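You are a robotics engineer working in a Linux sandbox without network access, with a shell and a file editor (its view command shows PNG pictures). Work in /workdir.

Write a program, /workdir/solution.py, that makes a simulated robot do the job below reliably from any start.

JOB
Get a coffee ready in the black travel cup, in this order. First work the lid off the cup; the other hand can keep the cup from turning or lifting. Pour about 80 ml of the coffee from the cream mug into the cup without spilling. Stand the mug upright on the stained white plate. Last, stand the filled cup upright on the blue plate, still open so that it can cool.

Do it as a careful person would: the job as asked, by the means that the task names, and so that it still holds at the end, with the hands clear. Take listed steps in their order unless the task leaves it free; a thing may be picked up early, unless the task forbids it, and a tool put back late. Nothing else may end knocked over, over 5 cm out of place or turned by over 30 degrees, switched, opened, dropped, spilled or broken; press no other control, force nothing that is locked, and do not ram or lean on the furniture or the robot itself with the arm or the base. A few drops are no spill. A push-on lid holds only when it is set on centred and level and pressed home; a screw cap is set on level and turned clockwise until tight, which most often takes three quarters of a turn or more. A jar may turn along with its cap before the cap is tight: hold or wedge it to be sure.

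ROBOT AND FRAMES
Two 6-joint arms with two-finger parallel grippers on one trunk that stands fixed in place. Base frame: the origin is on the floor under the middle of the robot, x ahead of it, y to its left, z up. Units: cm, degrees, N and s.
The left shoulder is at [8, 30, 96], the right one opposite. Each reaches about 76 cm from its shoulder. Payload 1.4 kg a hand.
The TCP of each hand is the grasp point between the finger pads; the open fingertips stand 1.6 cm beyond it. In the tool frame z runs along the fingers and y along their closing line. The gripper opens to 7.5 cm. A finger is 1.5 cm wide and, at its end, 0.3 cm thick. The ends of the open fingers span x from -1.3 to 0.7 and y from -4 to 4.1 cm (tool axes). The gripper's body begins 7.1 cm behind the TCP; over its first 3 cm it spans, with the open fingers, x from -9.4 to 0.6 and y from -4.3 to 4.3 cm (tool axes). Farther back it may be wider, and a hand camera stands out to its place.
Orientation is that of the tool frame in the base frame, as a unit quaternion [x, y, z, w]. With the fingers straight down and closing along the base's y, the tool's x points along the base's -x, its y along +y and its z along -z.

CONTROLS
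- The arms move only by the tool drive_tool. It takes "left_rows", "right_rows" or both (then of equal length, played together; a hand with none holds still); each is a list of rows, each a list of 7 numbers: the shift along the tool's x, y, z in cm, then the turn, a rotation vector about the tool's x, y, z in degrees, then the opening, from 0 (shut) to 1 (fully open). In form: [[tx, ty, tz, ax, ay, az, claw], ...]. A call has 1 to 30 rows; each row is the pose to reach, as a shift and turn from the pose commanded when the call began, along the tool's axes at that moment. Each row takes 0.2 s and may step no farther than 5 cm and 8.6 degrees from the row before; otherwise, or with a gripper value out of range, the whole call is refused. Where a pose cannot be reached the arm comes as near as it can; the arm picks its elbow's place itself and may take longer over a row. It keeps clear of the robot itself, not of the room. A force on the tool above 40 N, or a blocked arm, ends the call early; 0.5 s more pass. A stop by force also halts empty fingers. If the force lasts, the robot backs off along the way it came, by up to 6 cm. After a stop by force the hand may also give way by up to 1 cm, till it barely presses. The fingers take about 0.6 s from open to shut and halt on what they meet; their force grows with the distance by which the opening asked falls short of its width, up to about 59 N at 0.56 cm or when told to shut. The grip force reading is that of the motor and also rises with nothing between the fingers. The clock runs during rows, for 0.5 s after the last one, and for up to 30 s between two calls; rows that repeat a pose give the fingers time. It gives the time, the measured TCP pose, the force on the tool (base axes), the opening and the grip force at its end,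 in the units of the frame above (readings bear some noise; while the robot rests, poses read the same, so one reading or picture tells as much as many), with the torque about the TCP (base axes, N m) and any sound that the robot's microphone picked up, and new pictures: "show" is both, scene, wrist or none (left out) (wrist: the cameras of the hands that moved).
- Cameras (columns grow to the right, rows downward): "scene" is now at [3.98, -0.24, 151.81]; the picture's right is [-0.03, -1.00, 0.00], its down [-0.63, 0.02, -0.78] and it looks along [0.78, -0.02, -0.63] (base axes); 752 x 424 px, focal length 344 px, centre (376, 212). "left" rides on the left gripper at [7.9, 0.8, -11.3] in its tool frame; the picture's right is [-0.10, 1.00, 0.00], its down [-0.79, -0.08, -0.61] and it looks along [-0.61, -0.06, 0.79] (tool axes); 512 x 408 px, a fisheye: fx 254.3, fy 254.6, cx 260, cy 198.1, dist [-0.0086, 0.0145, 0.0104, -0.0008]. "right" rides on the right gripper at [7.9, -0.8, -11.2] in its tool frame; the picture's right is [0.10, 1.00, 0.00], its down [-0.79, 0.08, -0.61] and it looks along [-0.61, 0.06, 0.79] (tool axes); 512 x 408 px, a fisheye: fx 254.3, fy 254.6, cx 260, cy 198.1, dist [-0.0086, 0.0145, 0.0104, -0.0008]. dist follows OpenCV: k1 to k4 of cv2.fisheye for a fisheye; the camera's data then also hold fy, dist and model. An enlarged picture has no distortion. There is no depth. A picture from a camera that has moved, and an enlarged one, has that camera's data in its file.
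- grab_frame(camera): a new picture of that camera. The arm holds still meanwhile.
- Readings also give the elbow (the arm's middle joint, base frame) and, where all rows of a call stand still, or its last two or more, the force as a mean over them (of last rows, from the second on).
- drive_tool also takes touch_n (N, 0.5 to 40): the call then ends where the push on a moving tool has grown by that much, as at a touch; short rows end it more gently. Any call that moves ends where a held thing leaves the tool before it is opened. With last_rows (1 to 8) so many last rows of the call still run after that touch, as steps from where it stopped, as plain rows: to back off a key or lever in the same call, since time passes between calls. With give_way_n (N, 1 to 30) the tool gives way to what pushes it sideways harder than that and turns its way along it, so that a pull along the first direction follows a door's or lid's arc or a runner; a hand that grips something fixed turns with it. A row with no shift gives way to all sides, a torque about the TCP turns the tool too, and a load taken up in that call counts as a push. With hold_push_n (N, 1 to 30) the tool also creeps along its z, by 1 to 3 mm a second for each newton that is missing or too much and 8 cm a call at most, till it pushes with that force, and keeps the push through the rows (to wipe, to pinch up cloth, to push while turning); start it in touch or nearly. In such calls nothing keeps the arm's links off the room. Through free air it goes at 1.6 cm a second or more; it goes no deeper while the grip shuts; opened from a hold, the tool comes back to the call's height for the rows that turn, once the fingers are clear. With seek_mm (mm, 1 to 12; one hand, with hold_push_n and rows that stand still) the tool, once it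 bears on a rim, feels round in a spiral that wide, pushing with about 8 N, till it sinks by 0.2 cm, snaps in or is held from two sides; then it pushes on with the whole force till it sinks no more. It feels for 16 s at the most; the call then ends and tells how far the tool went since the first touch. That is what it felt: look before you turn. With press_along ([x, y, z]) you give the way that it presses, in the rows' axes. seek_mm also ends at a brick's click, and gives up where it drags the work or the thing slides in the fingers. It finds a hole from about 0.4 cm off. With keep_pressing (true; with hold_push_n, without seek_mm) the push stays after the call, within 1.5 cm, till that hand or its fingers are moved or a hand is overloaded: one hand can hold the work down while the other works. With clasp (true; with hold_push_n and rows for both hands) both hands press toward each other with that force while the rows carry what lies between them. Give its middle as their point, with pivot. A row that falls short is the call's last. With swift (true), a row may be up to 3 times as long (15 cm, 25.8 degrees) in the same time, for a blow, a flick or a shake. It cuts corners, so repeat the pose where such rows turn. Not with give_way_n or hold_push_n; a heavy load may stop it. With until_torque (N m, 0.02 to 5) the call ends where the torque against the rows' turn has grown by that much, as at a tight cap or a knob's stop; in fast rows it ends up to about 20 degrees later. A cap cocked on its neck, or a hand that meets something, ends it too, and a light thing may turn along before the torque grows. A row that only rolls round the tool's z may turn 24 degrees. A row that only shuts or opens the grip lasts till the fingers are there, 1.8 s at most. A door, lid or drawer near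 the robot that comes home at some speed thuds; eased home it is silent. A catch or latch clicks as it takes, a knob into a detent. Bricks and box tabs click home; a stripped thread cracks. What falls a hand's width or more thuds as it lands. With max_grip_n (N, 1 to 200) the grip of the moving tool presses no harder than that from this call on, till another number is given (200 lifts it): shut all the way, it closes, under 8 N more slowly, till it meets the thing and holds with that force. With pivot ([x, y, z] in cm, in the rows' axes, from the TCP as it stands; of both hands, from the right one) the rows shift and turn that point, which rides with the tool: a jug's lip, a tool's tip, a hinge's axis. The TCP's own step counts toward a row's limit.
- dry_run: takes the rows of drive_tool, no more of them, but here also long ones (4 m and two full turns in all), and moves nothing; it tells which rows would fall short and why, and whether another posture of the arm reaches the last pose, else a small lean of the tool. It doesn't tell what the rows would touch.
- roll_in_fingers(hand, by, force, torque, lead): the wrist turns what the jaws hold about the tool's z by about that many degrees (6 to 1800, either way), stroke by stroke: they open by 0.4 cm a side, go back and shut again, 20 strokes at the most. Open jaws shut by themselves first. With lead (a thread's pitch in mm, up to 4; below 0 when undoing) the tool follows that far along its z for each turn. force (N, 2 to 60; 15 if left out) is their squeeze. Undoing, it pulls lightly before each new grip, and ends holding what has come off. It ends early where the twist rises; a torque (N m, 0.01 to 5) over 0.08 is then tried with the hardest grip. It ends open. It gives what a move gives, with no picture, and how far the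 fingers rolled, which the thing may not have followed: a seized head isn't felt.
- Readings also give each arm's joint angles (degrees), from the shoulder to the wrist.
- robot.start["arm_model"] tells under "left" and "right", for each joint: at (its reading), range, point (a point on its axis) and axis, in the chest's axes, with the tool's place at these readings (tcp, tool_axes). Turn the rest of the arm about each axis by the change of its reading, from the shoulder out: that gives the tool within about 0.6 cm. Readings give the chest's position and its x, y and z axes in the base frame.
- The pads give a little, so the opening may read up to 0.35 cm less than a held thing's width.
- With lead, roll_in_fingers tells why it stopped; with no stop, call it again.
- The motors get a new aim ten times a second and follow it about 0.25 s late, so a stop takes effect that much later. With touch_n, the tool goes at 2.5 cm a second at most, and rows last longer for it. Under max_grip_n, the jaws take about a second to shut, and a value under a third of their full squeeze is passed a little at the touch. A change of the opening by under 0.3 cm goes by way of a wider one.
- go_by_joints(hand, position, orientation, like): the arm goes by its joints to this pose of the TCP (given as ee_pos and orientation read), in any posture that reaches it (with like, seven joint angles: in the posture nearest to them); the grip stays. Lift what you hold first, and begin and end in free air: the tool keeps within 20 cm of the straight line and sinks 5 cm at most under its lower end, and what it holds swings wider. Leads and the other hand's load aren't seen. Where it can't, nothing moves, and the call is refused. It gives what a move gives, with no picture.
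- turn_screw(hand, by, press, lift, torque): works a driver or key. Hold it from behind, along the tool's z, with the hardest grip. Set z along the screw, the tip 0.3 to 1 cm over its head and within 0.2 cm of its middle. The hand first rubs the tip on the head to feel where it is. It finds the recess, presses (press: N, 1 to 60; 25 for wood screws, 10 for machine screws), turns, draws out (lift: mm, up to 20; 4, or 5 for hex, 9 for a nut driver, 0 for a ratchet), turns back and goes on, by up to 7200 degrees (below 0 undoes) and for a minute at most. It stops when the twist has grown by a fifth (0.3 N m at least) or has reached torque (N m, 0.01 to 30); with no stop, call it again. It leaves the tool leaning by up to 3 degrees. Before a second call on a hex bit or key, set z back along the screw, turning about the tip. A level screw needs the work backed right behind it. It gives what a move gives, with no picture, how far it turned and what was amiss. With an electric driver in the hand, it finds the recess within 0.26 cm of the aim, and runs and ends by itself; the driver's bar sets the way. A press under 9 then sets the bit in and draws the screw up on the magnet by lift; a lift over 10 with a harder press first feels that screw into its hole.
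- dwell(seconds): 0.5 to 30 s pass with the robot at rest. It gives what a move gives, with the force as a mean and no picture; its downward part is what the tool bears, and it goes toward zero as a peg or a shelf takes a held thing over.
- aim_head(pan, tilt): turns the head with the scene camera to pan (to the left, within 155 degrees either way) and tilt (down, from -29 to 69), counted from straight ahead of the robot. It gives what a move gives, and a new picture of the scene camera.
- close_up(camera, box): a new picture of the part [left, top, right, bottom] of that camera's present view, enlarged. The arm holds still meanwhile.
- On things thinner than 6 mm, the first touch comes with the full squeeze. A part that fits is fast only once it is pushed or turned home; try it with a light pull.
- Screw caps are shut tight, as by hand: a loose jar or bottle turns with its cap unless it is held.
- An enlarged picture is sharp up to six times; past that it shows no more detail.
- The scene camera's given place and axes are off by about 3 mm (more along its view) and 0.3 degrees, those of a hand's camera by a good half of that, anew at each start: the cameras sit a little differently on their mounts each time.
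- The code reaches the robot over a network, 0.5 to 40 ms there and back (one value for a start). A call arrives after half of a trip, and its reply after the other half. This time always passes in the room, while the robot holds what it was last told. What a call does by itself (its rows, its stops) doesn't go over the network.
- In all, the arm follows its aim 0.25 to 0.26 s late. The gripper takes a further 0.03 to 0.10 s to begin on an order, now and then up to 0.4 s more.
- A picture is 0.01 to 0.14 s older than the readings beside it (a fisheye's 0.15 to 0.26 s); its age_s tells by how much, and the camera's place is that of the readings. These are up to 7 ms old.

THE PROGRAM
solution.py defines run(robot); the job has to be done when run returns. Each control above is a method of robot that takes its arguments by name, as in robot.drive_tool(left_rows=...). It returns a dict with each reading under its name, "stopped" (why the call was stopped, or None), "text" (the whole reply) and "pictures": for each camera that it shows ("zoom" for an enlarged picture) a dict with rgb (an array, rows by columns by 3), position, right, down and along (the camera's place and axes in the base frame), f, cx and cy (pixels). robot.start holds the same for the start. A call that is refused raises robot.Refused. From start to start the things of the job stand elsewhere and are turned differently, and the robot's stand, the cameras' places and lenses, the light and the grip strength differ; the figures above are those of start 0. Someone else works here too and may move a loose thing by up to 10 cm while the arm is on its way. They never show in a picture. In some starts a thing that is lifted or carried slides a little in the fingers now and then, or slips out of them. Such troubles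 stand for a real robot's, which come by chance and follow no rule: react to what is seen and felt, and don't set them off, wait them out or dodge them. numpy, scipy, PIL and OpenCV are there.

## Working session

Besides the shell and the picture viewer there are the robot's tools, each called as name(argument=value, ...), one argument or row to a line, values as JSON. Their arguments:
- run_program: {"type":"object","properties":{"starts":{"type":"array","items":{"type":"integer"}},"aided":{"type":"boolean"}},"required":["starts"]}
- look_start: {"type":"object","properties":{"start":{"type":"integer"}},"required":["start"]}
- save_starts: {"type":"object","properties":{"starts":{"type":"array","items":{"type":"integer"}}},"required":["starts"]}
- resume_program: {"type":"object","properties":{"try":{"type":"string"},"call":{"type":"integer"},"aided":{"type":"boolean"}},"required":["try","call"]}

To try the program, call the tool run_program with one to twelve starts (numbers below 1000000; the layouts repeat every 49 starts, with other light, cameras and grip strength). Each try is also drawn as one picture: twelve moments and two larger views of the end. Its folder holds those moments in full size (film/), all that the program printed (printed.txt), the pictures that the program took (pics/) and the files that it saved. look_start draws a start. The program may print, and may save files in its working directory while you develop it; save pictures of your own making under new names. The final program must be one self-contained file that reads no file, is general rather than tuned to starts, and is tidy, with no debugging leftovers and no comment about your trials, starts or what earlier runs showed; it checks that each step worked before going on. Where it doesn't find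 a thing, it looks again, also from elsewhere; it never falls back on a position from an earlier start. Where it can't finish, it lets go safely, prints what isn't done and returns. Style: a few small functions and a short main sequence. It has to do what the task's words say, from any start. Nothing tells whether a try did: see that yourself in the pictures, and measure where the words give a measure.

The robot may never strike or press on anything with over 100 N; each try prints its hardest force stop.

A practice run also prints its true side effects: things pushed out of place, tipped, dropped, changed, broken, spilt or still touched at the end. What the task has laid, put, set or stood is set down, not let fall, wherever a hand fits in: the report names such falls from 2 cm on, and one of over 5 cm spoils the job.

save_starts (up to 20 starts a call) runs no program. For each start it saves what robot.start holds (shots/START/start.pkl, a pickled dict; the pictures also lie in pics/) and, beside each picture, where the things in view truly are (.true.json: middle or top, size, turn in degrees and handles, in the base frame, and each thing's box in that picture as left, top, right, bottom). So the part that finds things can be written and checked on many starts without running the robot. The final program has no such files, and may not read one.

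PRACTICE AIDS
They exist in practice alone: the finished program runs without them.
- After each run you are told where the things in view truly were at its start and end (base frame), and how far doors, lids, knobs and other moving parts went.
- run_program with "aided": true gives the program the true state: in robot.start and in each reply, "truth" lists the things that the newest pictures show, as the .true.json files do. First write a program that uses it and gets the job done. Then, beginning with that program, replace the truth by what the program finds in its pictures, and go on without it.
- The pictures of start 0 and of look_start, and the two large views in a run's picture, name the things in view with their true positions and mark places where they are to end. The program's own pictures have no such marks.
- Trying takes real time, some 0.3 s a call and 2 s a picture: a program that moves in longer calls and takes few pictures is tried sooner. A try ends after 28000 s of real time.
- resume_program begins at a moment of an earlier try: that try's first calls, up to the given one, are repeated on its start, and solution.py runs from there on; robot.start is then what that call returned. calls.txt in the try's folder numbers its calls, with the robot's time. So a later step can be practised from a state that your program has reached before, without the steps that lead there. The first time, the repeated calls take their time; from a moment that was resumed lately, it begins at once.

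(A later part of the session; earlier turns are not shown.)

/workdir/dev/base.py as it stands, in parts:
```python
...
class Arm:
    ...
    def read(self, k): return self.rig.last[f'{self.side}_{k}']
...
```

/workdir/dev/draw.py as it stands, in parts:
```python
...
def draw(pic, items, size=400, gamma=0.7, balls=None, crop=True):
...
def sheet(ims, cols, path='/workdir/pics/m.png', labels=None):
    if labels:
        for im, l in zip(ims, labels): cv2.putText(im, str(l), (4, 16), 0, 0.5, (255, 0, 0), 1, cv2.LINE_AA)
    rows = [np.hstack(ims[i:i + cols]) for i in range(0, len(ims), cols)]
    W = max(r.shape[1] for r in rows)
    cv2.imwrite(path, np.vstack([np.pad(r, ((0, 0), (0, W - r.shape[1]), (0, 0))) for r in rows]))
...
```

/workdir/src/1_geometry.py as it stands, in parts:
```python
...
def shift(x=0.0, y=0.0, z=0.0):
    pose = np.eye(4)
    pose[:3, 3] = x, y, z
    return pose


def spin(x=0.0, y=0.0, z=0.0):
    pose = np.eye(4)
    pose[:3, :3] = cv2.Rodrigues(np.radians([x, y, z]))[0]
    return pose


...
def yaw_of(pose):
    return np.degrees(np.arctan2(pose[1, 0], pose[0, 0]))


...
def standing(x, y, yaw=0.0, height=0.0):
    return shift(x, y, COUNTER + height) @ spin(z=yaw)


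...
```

run_program(
  starts=[0,2,4,7,11,12],
  aided=true,
)

```text
start 0: the program ran to its end; ended at 18 s after 10 calls; force stops 0; side effects: none; picture: runs/014_start0/film.png
truly, at the start (base frame, cm): travel cup middle [61.1, -11.5, 96.4], turned 45.0 degrees; mug middle [57.5, 6.4, 96.1], turned 62.0 degrees; side plate middle [63.7, 34.6, 92.4], turned 0.0 degrees; side plate middle [67.6, -34.8, 92.4], turned -78.0 degrees; travel cup lid middle [61.1, -11.5, 101.0], turned 45.0 degrees; utensil drawer middle [72.6, 26.5, 75.9], slid to 0.0 (shut 0.0, open 38.0); coffee drawer middle [72.6, -38.5, 75.9], slid to 0.0 (shut 0.0, open 38.0); coffee pod middle [81.5, 35.5, 93.6], turned -90.0 degrees
truly, at the end (base frame, cm): travel cup middle [61.1, -11.5, 96.4], turned 45.0 degrees; mug middle [57.5, 6.4, 96.1], turned 62.0 degrees; side plate middle [63.7, 34.6, 92.4], turned 0.0 degrees; side plate middle [67.6, -34.8, 92.4], turned -78.0 degrees
truly, parts that move: utensil drawer slides from 0 (shut) to 380 (open) mm: 0 at the start, 0 to 0 on the way, 0 at the end; coffee drawer slides from 0 (shut) to 380 (open) mm: 0 at the start, 0 to 0 on the way, 0 at the end
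left [ 24.18137382  48.18137382 108.356585  ] [ 24.33  48.16 108.32] [-0.27746927  0.49372659  0.32699876] 8.4
right [ 24.18137382 -48.18137382 108.356585  ] [ 24.21 -48.25 108.28] [ 0.12616185  0.57557893 -0.03174812] 16.8

start 2: the program ran to its end; ended at 11 s after 8 calls; force stops 0; side effects: none; picture: runs/014_start2/film.png
truly, at the start (base frame, cm): travel cup middle [60.2, -2.3, 96.4], turned 10.0 degrees; mug middle [38.6, 21.2, 96.1], turned 36.0 degrees; side plate middle [42.3, 45.9, 92.4], turned -171.0 degrees; side plate middle [42.3, -28.2, 92.4], turned -117.0 degrees; utensil drawer middle [52.6, 36.5, 75.9], slid to 0.0 (shut 0.0, open 38.0); coffee pod middle [61.5, 45.5, 93.6], turned -90.0 degrees; dish brush middle [63.5, -48.5, 93.4], turned -90.0 degrees; coffee pod middle [69.0, 45.5, 93.6], turned -50.0 degrees; coffee drawer middle [52.6, -28.5, 75.9], slid to 0.0 (shut 0.0, open 38.0); travel cup lid middle [60.2, -2.3, 101.0], turned 10.0 degrees; can lid middle [68.0, 54.0, 102.4], turned -90.0 degrees; cereal bowl middle [74.0, 34.0, 94.8], turned -90.0 degrees
truly, at the end (base frame, cm): travel cup middle [60.2, -2.3, 96.4], turned 10.0 degrees; mug middle [38.6, 21.2, 96.1], turned 36.0 degrees; side plate middle [42.3, 45.9, 92.4], turned -171.0 degrees; side plate middle [42.3, -28.2, 92.4], turned -117.0 degrees; coffee pod middle [61.5, 45.5, 93.6], turned -90.0 degrees; dish brush middle [63.5, -48.5, 93.4], turned -90.0 degrees; pod jar lid middle [64.0, 64.0, 102.8], turned -28.0 degrees; utensil drawer middle [52.6, 36.5, 75.9], slid to 0.0 (shut 0.0, open 38.0); pod jar middle [64.0, 64.0, 97.5], turned -28.0 degrees; can lid middle [68.0, 54.0, 102.4], turned -90.0 degrees
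truly, parts that move: utensil drawer slides from 0 (shut) to 380 (open) mm: 0 at the start, 0 to 0 on the way, 0 at the end; coffee drawer slides from 0 (shut) to 380 (open) mm: 0 at the start, 0 to 0 on the way, 0 at the end
left [ 24.18137382  48.18137382 108.356585  ] [ 24.18  48.06 108.27] [0.02733543 0.8813648  0.15107695] 5.5
right [ 24.18137382 -48.18137382 108.356585  ] [ 24.26 -48.15 108.36] [-0.08357061  0.34451474 -0.57269051] 10.0

start 4: the program ran to its end; ended at 15 s after 8 calls; force stops 0; side effects: none; picture: runs/014_start4/film.png
truly, at the start (base frame, cm): travel cup middle [55.9, -7.7, 96.4], turned 83.0 degrees; mug middle [51.0, 8.3, 96.1], turned -5.0 degrees; side plate middle [49.4, 34.5, 92.4], turned -97.0 degrees; side plate middle [53.2, -31.7, 92.4], turned 2.0 degrees; coffee drawer middle [57.6, -33.5, 75.9], slid to 0.0 (shut 0.0, open 38.0); utensil drawer middle [57.6, 31.5, 75.9], slid to 0.0 (shut 0.0, open 38.0); travel cup lid middle [55.9, -7.7, 101.0], turned 83.0 degrees; coffee pod middle [66.5, 40.5, 93.6], turned -90.0 degrees
truly, at the end (base frame, cm): travel cup middle [55.9, -7.7, 96.4], turned 83.0 degrees; mug middle [51.0, 8.3, 96.1], turned -5.0 degrees; side plate middle [49.4, 34.5, 92.4], turned -97.0 degrees; side plate middle [53.2, -31.7, 92.4], turned 2.0 degrees
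truly, parts that move: coffee drawer slides from 0 (shut) to 380 (open) mm: 0 at the start, 0 to 0 on the way, 0 at the end; utensil drawer slides from 0 (shut) to 380 (open) mm: 0 at the start, 0 to 0 on the way, 0 at the end
left [ 24.18137382  48.18137382 108.356585  ] [ 24.09  47.92 107.98] [-0.23773756  1.27464213  0.2547176 ] 6.5
right [ 24.18137382 -48.18137382 108.356585  ] [ 24.17 -48.15 107.96] [ 0.02588167  1.10135327 -0.31618924] 13.3

start 7: the program ran to its end; ended at 17 s after 9 calls; force stops 0; side effects: none; picture: runs/014_start7/film.png
truly, at the start (base frame, cm): travel cup middle [50.5, -16.4, 96.4], turned -21.0 degrees; mug middle [70.9, 1.5, 96.1], turned -168.0 degrees; side plate middle [56.2, 28.8, 92.4], turned -75.0 degrees; side plate middle [69.6, -27.6, 92.4], turned -174.0 degrees; travel cup lid middle [50.5, -16.4, 101.0], turned -21.0 degrees; coffee drawer middle [67.6, -43.5, 75.9], slid to 0.0 (shut 0.0, open 38.0); utensil drawer middle [67.6, 21.5, 75.9], slid to 0.0 (shut 0.0, open 38.0)
truly, at the end (base frame, cm): travel cup middle [50.5, -16.4, 96.4], turned -21.0 degrees; mug middle [70.9, 1.5, 96.1], turned -168.0 degrees; side plate middle [56.2, 28.8, 92.4], turned -75.0 degrees; side plate middle [69.6, -27.6, 92.4], turned -174.0 degrees; travel cup lid middle [50.5, -16.4, 101.0], turned -21.0 degrees
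truly, parts that move: coffee drawer slides from 0 (shut) to 380 (open) mm: 0 at the start, 0 to 0 on the way, 0 at the end; utensil drawer slides from 0 (shut) to 380 (open) mm: 0 at the start, 0 to 0 on the way, 0 at the end
left [ 24.18137382  48.18137382 108.356585  ] [ 24.03  47.95 108.02] [-0.0687023   1.2049326   0.32574247] 6.7
right [ 24.18137382 -48.18137382 108.356585  ] [ 24.47 -48.17 108.32] [-0.16401261  0.39673304 -0.44621839] 15.3

start 11: the program ran to its end; ended at 12 s after 8 calls; force stops 0; side effects: none; picture: runs/014_start11/film.png
truly, at the start (base frame, cm): travel cup middle [60.6, 8.4, 96.4], turned 162.0 degrees; mug middle [42.1, 10.2, 96.1], turned -70.0 degrees; side plate middle [46.5, 31.8, 92.4], turned 165.0 degrees; side plate middle [57.0, -24.8, 92.4], turned 132.0 degrees; coffee drawer middle [57.6, -33.5, 75.9], slid to 0.0 (shut 0.0, open 38.0); coffee pod middle [66.5, 40.5, 93.6], turned -90.0 degrees
truly, at the end (base frame, cm): travel cup middle [60.6, 8.4, 96.4], turned 162.0 degrees; mug middle [42.1, 10.2, 96.1], turned -70.0 degrees; side plate middle [46.5, 31.8, 92.4], turned 165.0 degrees; side plate middle [57.0, -24.8, 92.4], turned 132.0 degrees
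truly, parts that move: coffee drawer slides from 0 (shut) to 380 (open) mm: 0 at the start, 0 to 0 on the way, 0 at the end
left [ 24.18137382  48.18137382 108.356585  ] [ 24.24  48.07 108.29] [0.05019534 0.47052541 0.62458227] 4.5
right [ 24.18137382 -48.18137382 108.356585  ] [ 24.17 -47.95 107.94] [ 0.0687023   1.2049326  -0.32574247] 11.3

start 12: the program ran to its end; ended at 16 s after 9 calls; force stops 0; side effects: none; picture: runs/014_start12/film.png
truly, at the start (base frame, cm): travel cup middle [51.0, 2.2, 96.4], turned 46.0 degrees; mug middle [67.5, 14.0, 96.1], turned 65.0 degrees; side plate middle [58.0, 39.1, 92.4], turned -9.0 degrees; side plate middle [62.3, -19.9, 92.4], turned -84.0 degrees; coffee drawer middle [67.6, -33.5, 75.9], slid to 0.0 (shut 0.0, open 38.0); travel cup lid middle [51.0, 2.2, 101.0], turned 46.0 degrees; utensil drawer middle [67.6, 31.5, 75.9], slid to 0.0 (shut 0.0, open 38.0)
truly, at the end (base frame, cm): travel cup middle [51.0, 2.2, 96.4], turned 46.0 degrees; mug middle [67.5, 14.0, 96.1], turned 65.0 degrees; side plate middle [58.0, 39.1, 92.4], turned -9.0 degrees; side plate middle [62.3, -19.9, 92.4], turned -84.0 degrees
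truly, parts that move: coffee drawer slides from 0 (shut) to 380 (open) mm: 0 at the start, 0 to 0 on the way, 0 at the end; utensil drawer slides from 0 (shut) to 380 (open) mm: 0 at the start, 0 to 0 on the way, 0 at the end
left [ 24.18137382  48.18137382 108.356585  ] [ 24.06  48.08 107.97] [-0.08120712  1.09759489  0.06670036] 6.5
right [ 24.18137382 -48.18137382 108.356585  ] [ 24.38 -48.2  108.32] [-0.14103999  0.40607598 -0.34270466] 15.1
```

run_program(
  starts=[3,6,8,10,13,14,15,16,18],
  aided=true,
)

```text
start 3: the program ran to its end; ended at 11 s after 8 calls; force stops 0; side effects: none; picture: runs/015_start3/film.png
truly, at the start (base frame, cm): travel cup middle [63.9, -13.4, 96.4], turned 16.0 degrees; mug middle [48.9, 7.3, 96.1], turned -129.0 degrees; side plate middle [48.9, 34.5, 92.4], turned 90.0 degrees; side plate middle [44.7, -35.8, 92.4], turned 94.0 degrees; coffee pod middle [66.5, 30.5, 93.6], turned -90.0 degrees; utensil drawer middle [57.6, 21.5, 75.9], slid to 0.0 (shut 0.0, open 38.0); pod jar lid middle [69.0, 49.0, 102.8], turned -28.0 degrees; can lid middle [73.0, 39.0, 102.4], turned -90.0 degrees; pod jar middle [69.0, 49.0, 97.5], turned -28.0 degrees; coffee drawer middle [57.6, -43.5, 75.9], slid to 0.0 (shut 0.0, open 38.0); food can middle [73.0, 39.0, 96.8], turned -90.0 degrees; coffee pod middle [74.0, 30.5, 93.6], turned -50.0 degrees
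truly, at the end (base frame, cm): travel cup middle [63.9, -13.4, 96.4], turned 16.0 degrees; mug middle [48.9, 7.3, 96.1], turned -129.0 degrees; side plate middle [48.9, 34.5, 92.4], turned 90.0 degrees; side plate middle [44.7, -35.8, 92.4], turned 94.0 degrees
truly, parts that move: utensil drawer slides from 0 (shut) to 380 (open) mm: 0 at the start, 0 to 0 on the way, 0 at the end; coffee drawer slides from 0 (shut) to 380 (open) mm: 0 at the start, 0 to 0 on the way, 0 at the end
left [ 24.18137382  48.18137382 108.356585  ] [ 24.11  48.12 108.31] [0.13587409 0.66513931 0.2354501 ] 5.5
right [ 24.18137382 -48.18137382 108.356585  ] [ 24.3  -48.03 108.34] [-0.12638194  0.24105064 -0.56308214] 10.0

start 6: the program ran to its end; ended at 15 s after 8 calls; force stops 0; side effects: none; picture: runs/015_start6/film.png
truly, at the start (base frame, cm): travel cup middle [62.7, 6.2, 96.4], turned -27.0 degrees; mug middle [45.7, 12.2, 96.1], turned -136.0 degrees; side plate middle [49.1, 38.4, 92.4], turned -176.0 degrees; side plate middle [51.7, -21.9, 92.4], turned -85.0 degrees; coffee drawer middle [57.6, -33.5, 75.9], slid to 0.0 (shut 0.0, open 38.0); utensil drawer middle [57.6, 31.5, 75.9], slid to 0.0 (shut 0.0, open 38.0); travel cup lid middle [62.7, 6.2, 101.0], turned -27.0 degrees; coffee pod middle [66.5, 40.5, 93.6], turned -90.0 degrees
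truly, at the end (base frame, cm): travel cup middle [62.7, 6.2, 96.4], turned -27.0 degrees; mug middle [45.7, 12.2, 96.1], turned -136.0 degrees; side plate middle [49.1, 38.4, 92.4], turned -176.0 degrees; side plate middle [51.7, -21.9, 92.4], turned -85.0 degrees; coffee pod middle [66.5, 40.5, 93.6], turned -90.0 degrees
truly, parts that move: coffee drawer slides from 0 (shut) to 380 (open) mm: 0 at the start, 0 to 0 on the way, 0 at the end; utensil drawer slides from 0 (shut) to 380 (open) mm: 0 at the start, 0 to 0 on the way, 0 at the end
left [ 24.18137382  48.18137382 108.356585  ] [ 24.1   48.09 108.11] [ 0.04203384  1.04602801 -0.06903475] 6.9
right [ 24.18137382 -48.18137382 108.356585  ] [ 24.25 -47.98 107.98] [-0.10464852  1.41606568 -0.33203581] 13.6

start 8: the program ran to its end; ended at 14 s after 8 calls; force stops 0; side effects: none; picture: runs/015_start8/film.png
truly, at the start (base frame, cm): travel cup middle [61.1, 3.0, 96.4], turned 14.0 degrees; mug middle [44.1, 9.8, 96.1], turned 165.0 degrees; side plate middle [49.7, 32.5, 92.4], turned 101.0 degrees; side plate middle [51.0, -31.3, 92.4], turned -111.0 degrees; utensil drawer middle [57.6, 31.5, 75.9], slid to 0.0 (shut 0.0, open 38.0); coffee drawer middle [57.6, -33.5, 75.9], slid to 0.0 (shut 0.0, open 38.0); coffee pod middle [66.5, 40.5, 93.6], turned -90.0 degrees; travel cup lid middle [61.1, 3.0, 101.0], turned 14.0 degrees; coffee pod middle [74.0, 40.5, 93.6], turned -50.0 degrees
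truly, at the end (base frame, cm): travel cup middle [61.1, 3.0, 96.4], turned 14.0 degrees; mug middle [44.1, 9.8, 96.1], turned 165.0 degrees; side plate middle [49.7, 32.5, 92.4], turned 101.0 degrees; side plate middle [51.0, -31.3, 92.4], turned -111.0 degrees; coffee pod middle [66.5, 40.5, 93.6], turned -90.0 degrees
truly, parts that move: utensil drawer slides from 0 (shut) to 380 (open) mm: 0 at the start, 0 to 0 on the way, 0 at the end; coffee drawer slides from 0 (shut) to 380 (open) mm: 0 at the start, 0 to 0 on the way, 0 at the end
left [ 24.18137382  48.18137382 108.356585  ] [ 24.15  47.9  107.93] [0.10464852 1.41606568 0.33203581] 6.6
right [ 24.18137382 -48.18137382 108.356585  ] [ 24.13 -48.05 108.  ] [-0.07747059  1.14425282 -0.29330162] 13.3

start 10: the program ran to its end; ended at 15 s after 8 calls; force stops 0; side effects: none; picture: runs/015_start10/film.png
truly, at the start (base frame, cm): travel cup middle [46.3, -7.9, 96.4], turned 108.0 degrees; mug middle [58.4, 3.4, 96.1], turned -94.0 degrees; side plate middle [48.2, 24.9, 92.4], turned -134.0 degrees; side plate middle [52.1, -38.8, 92.4], turned 98.0 degrees; travel cup lid middle [46.3, -7.9, 101.0], turned 108.0 degrees; utensil drawer middle [57.6, 21.5, 75.9], slid to 0.0 (shut 0.0, open 38.0); coffee drawer middle [57.6, -43.5, 75.9], slid to 0.0 (shut 0.0, open 38.0); coffee pod middle [66.5, 30.5, 93.6], turned -90.0 degrees; coffee pod middle [74.0, 30.5, 93.6], turned -50.0 degrees
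truly, at the end (base frame, cm): travel cup middle [46.3, -7.9, 96.4], turned 108.0 degrees; mug middle [58.4, 3.4, 96.1], turned -94.0 degrees; side plate middle [48.2, 24.9, 92.4], turned -134.0 degrees; side plate middle [52.1, -38.8, 92.4], turned 98.0 degrees
truly, parts that move: utensil drawer slides from 0 (shut) to 380 (open) mm: 0 at the start, 0 to 0 on the way, 0 at the end; coffee drawer slides from 0 (shut) to 380 (open) mm: 0 at the start, 0 to 0 on the way, 0 at the end
left [ 24.18137382  48.18137382 108.356585  ] [ 24.16  47.96 108.  ] [-0.0383856   0.99403946  0.0571976 ] 7.0
right [ 24.18137382 -48.18137382 108.356585  ] [ 24.03 -47.96 107.93] [ 0.14171628  0.95115644 -0.0801015 ] 13.9

start 13: the program ran to its end; ended at 15 s after 8 calls; force stops 0; side effects: none; picture: runs/015_start13/film.png
truly, at the start (base frame, cm): travel cup middle [48.5, -1.2, 96.4], turned -40.0 degrees; mug middle [49.4, 12.4, 96.1], turned -138.0 degrees; side plate middle [48.5, 41.7, 92.4], turned -87.0 degrees; side plate middle [54.9, -19.2, 92.4], turned -77.0 degrees; utensil drawer middle [57.6, 31.5, 75.9], slid to 0.0 (shut 0.0, open 38.0); coffee drawer middle [57.6, -33.5, 75.9], slid to 0.0 (shut 0.0, open 38.0); travel cup lid middle [48.5, -1.2, 101.0], turned -40.0 degrees; coffee pod middle [66.5, 40.5, 93.6], turned -90.0 degrees; coffee pod middle [74.0, 40.5, 93.6], turned -50.0 degrees
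truly, at the end (base frame, cm): travel cup middle [48.5, -1.2, 96.4], turned -40.0 degrees; mug middle [49.4, 12.4, 96.1], turned -138.0 degrees; side plate middle [48.5, 41.7, 92.4], turned -87.0 degrees; side plate middle [54.9, -19.2, 92.4], turned -77.0 degrees; coffee pod middle [66.5, 40.5, 93.6], turned -90.0 degrees
truly, parts that move: utensil drawer slides from 0 (shut) to 380 (open) mm: 0 at the start, 0 to 0 on the way, 0 at the end; coffee drawer slides from 0 (shut) to 380 (open) mm: 0 at the start, 0 to 0 on the way, 0 at the end
left [ 24.18137382  48.18137382 108.356585  ] [ 24.13  47.97 108.17] [0.09825128 0.50952462 0.35226461] 6.6
right [ 24.18137382 -48.18137382 108.356585  ] [ 24.21 -48.01 108.12] [ 0.06351524  0.94580113 -0.43299819] 13.4

start 14: the program ran to its end; ended at 18 s after 10 calls; force stops 0; side effects: none; picture: runs/015_start14/film.png
truly, at the start (base frame, cm): travel cup middle [60.1, -8.9, 96.4], turned 143.0 degrees; mug middle [73.3, 7.8, 96.1], turned 159.0 degrees; side plate middle [62.0, 30.9, 92.4], turned -65.0 degrees; side plate middle [65.2, -37.1, 92.4], turned 68.0 degrees; travel cup lid middle [60.1, -8.9, 101.0], turned 143.0 degrees; utensil drawer middle [72.6, 26.5, 75.9], slid to 0.0 (shut 0.0, open 38.0); coffee drawer middle [72.6, -38.5, 75.9], slid to 0.0 (shut 0.0, open 38.0); coffee pod middle [81.5, 35.5, 93.6], turned -90.0 degrees
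truly, at the end (base frame, cm): travel cup middle [60.1, -8.9, 96.4], turned 143.0 degrees; mug middle [73.3, 7.8, 96.1], turned 159.0 degrees; side plate middle [62.0, 30.9, 92.4], turned -65.0 degrees; side plate middle [65.2, -37.1, 92.4], turned 68.0 degrees
truly, parts that move: utensil drawer slides from 0 (shut) to 380 (open) mm: 0 at the start, 0 to 0 on the way, 0 at the end; coffee drawer slides from 0 (shut) to 380 (open) mm: 0 at the start, 0 to 0 on the way, 0 at the end
left [ 24.18137382  48.18137382 108.356585  ] [ 24.24  48.16 108.31] [ 0.03042207  0.3983384  -0.15635224] 8.4
right [ 24.18137382 -48.18137382 108.356585  ] [ 24.25 -48.16 108.34] [0.0729522  0.35548776 0.13342245] 17.1

start 15: the program ran to its end; ended at 11 s after 8 calls; force stops 0; side effects: none; picture: runs/015_start15/film.png
truly, at the start (base frame, cm): travel cup middle [59.2, 0.2, 96.4], turned 114.0 degrees; mug middle [42.1, 4.9, 96.1], turned -36.0 degrees; side plate middle [43.1, 26.8, 92.4], turned -91.0 degrees; side plate middle [50.3, -27.7, 92.4], turned 52.0 degrees; coffee pod middle [61.5, 35.5, 93.6], turned -90.0 degrees; utensil drawer middle [52.6, 26.5, 75.9], slid to 0.0 (shut 0.0, open 38.0); coffee pod middle [69.0, 35.5, 93.6], turned -50.0 degrees; can lid middle [68.0, 44.0, 102.4], turned -90.0 degrees; food can middle [68.0, 44.0, 96.8], turned -90.0 degrees; travel cup lid middle [59.2, 0.2, 101.0], turned 114.0 degrees; coffee drawer middle [52.6, -38.5, 75.9], slid to 0.0 (shut 0.0, open 38.0); pod jar lid middle [64.0, 54.0, 102.8], turned -28.0 degrees; pod jar middle [64.0, 54.0, 97.5], turned -28.0 degrees; dish brush middle [63.5, -58.5, 93.4], turned -90.0 degrees; cereal bowl middle [74.0, 24.0, 94.8], turned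 -90.0 degrees
truly, at the end (base frame, cm): travel cup middle [59.2, 0.2, 96.4], turned 114.0 degrees; mug middle [42.1, 4.9, 96.1], turned -36.0 degrees; side plate middle [43.1, 26.8, 92.4], turned -91.0 degrees; side plate middle [50.3, -27.7, 92.4], turned 52.0 degrees; pod jar lid middle [64.0, 54.0, 102.8], turned -28.0 degrees; coffee pod middle [61.5, 35.5, 93.6], turned -90.0 degrees; pod jar middle [64.0, 54.0, 97.5], turned -28.0 degrees; can lid middle [68.0, 44.0, 102.4], turned -90.0 degrees; dish brush middle [63.5, -58.5, 93.4], turned -90.0 degrees
truly, parts that move: utensil drawer slides from 0 (shut) to 380 (open) mm: 0 at the start, 0 to 0 on the way, 0 at the end; coffee drawer slides from 0 (shut) to 380 (open) mm: 0 at the start, 0 to 0 on the way, 0 at the end
left [ 24.18137382  48.18137382 108.356585  ] [ 24.28  48.05 108.18] [0.12121255 0.50021832 0.45580238] 5.5
right [ 24.18137382 -48.18137382 108.356585  ] [ 24.23 -48.1  108.3 ] [-0.15355116  0.51337364 -0.60172092] 10.0

start 16: the program ran to its end; ended at 12 s after 8 calls; force stops 0; side effects: none; picture: runs/015_start16/film.png
truly, at the start (base frame, cm): travel cup middle [52.7, -15.4, 96.4], turned 31.0 degrees; mug middle [46.7, 3.4, 96.1], turned 174.0 degrees; side plate middle [46.2, 30.9, 92.4], turned 162.0 degrees; side plate middle [57.2, -34.4, 92.4], turned 11.0 degrees; travel cup lid middle [52.7, -15.4, 101.0], turned 31.0 degrees; coffee drawer middle [57.6, -43.5, 75.9], slid to 0.0 (shut 0.0, open 38.0)
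truly, at the end (base frame, cm): travel cup middle [52.7, -15.4, 96.4], turned 31.0 degrees; mug middle [46.7, 3.4, 96.1], turned 174.0 degrees; side plate middle [46.2, 30.9, 92.4], turned 162.0 degrees; side plate middle [57.2, -34.4, 92.4], turned 11.0 degrees; travel cup lid middle [52.7, -15.4, 101.0], turned 31.0 degrees; pod jar lid middle [69.0, 49.0, 102.8], turned -28.0 degrees
truly, parts that move: coffee drawer slides from 0 (shut) to 380 (open) mm: 0 at the start, 0 to 0 on the way, 0 at the end
left [ 24.18137382  48.18137382 108.356585  ] [ 24.23  48.15 108.32] [0.03768895 0.3632381  0.3655864 ] 4.5
right [ 24.18137382 -48.18137382 108.356585  ] [ 23.99 -48.09 107.87] [ 0.0687023   1.2049326  -0.32574247] 11.1

start 18: the program ran to its end; ended at 19 s after 10 calls; force stops 0; side effects: none; picture: runs/015_start18/film.png
truly, at the start (base frame, cm): travel cup middle [54.0, -2.3, 96.4], turned -22.0 degrees; mug middle [55.7, 11.8, 96.1], turned 20.0 degrees; side plate middle [61.2, 34.2, 92.4], turned 81.0 degrees; side plate middle [70.9, -21.3, 92.4], turned -77.0 degrees; utensil drawer middle [67.6, 31.5, 75.9], slid to 0.0 (shut 0.0, open 38.0); coffee drawer middle [67.6, -33.5, 75.9], slid to 0.0 (shut 0.0, open 38.0); travel cup lid middle [54.0, -2.3, 101.0], turned -22.0 degrees; coffee pod middle [76.5, 40.5, 93.6], turned -90.0 degrees
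truly, at the end (base frame, cm): travel cup middle [54.0, -2.3, 96.4], turned -22.0 degrees; mug middle [55.7, 11.8, 96.1], turned 20.0 degrees; side plate middle [61.2, 34.2, 92.4], turned 81.0 degrees; side plate middle [70.9, -21.3, 92.4], turned -77.0 degrees
truly, parts that move: utensil drawer slides from 0 (shut) to 380 (open) mm: 0 at the start, 0 to 0 on the way, 0 at the end; coffee drawer slides from 0 (shut) to 380 (open) mm: 0 at the start, 0 to 0 on the way, 0 at the end
left [ 24.18137382  48.18137382 108.356585  ] [ 24.3   48.11 108.38] [0.09825128 0.50952462 0.35226461] 8.9
right [ 24.18137382 -48.18137382 108.356585  ] [ 24.26 -48.17 108.26] [-0.009597    0.6315313  -0.15493515] 17.5
```

```bash
cd /workdir; cat > dev/env.py <<'E'
import glob,sys,time,os
for f in sorted(glob.glob('/workdir/src/[1-9]*.py'))+['/workdir/dev/draw.py']: exec(compile(open(f).read(),f,'exec'))
def true_poses(T):
    out={}
    for t in T:
        c=t['centre']
        if t['name']=='mug': out['mug']=shift(*c)@spin(z=t['yaw'])@spin(x=-t['tilt'])@shift(-1.8,0,-4.73)
        if t['name']=='travel cup': out['cup']=shift(c[0],c[1],c[2]-5)
        if t['name']=='travel cup lid': out['lid']=shift(c[0],c[1],c[2]-0.7)
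        if t['name']=='side plate': out['white plate' if c[1]>0 else 'blue plate']=standing(*c[:2])
    return out
def surveys(): return [(f.split('/')[-2],pickle.load(open(f,'rb'))) for f in sorted(glob.glob('/workdir/runs/*/survey.pkl'))]
E
python - <<'E'
exec(open('/workdir/dev/env.py').read())
S=surveys()
sheet([np.ascontiguousarray(s['mug']['rgb'][20:404,184:568,::-1]) for n,s in S],5,labels=[(n,yaw_of(true_poses(s['truth'])['mug']).round().item()) for n,s in S])
sheet([np.ascontiguousarray(s['wide']['rgb'][:,:,::-1]) for n,s in S[1:5]]+[np.ascontiguousarray(s['left']['rgb'][:,:,::-1]) for n,s in S[2:4]],2,'/workdir/pics/n.png')
E
```

```text
(no output)
```

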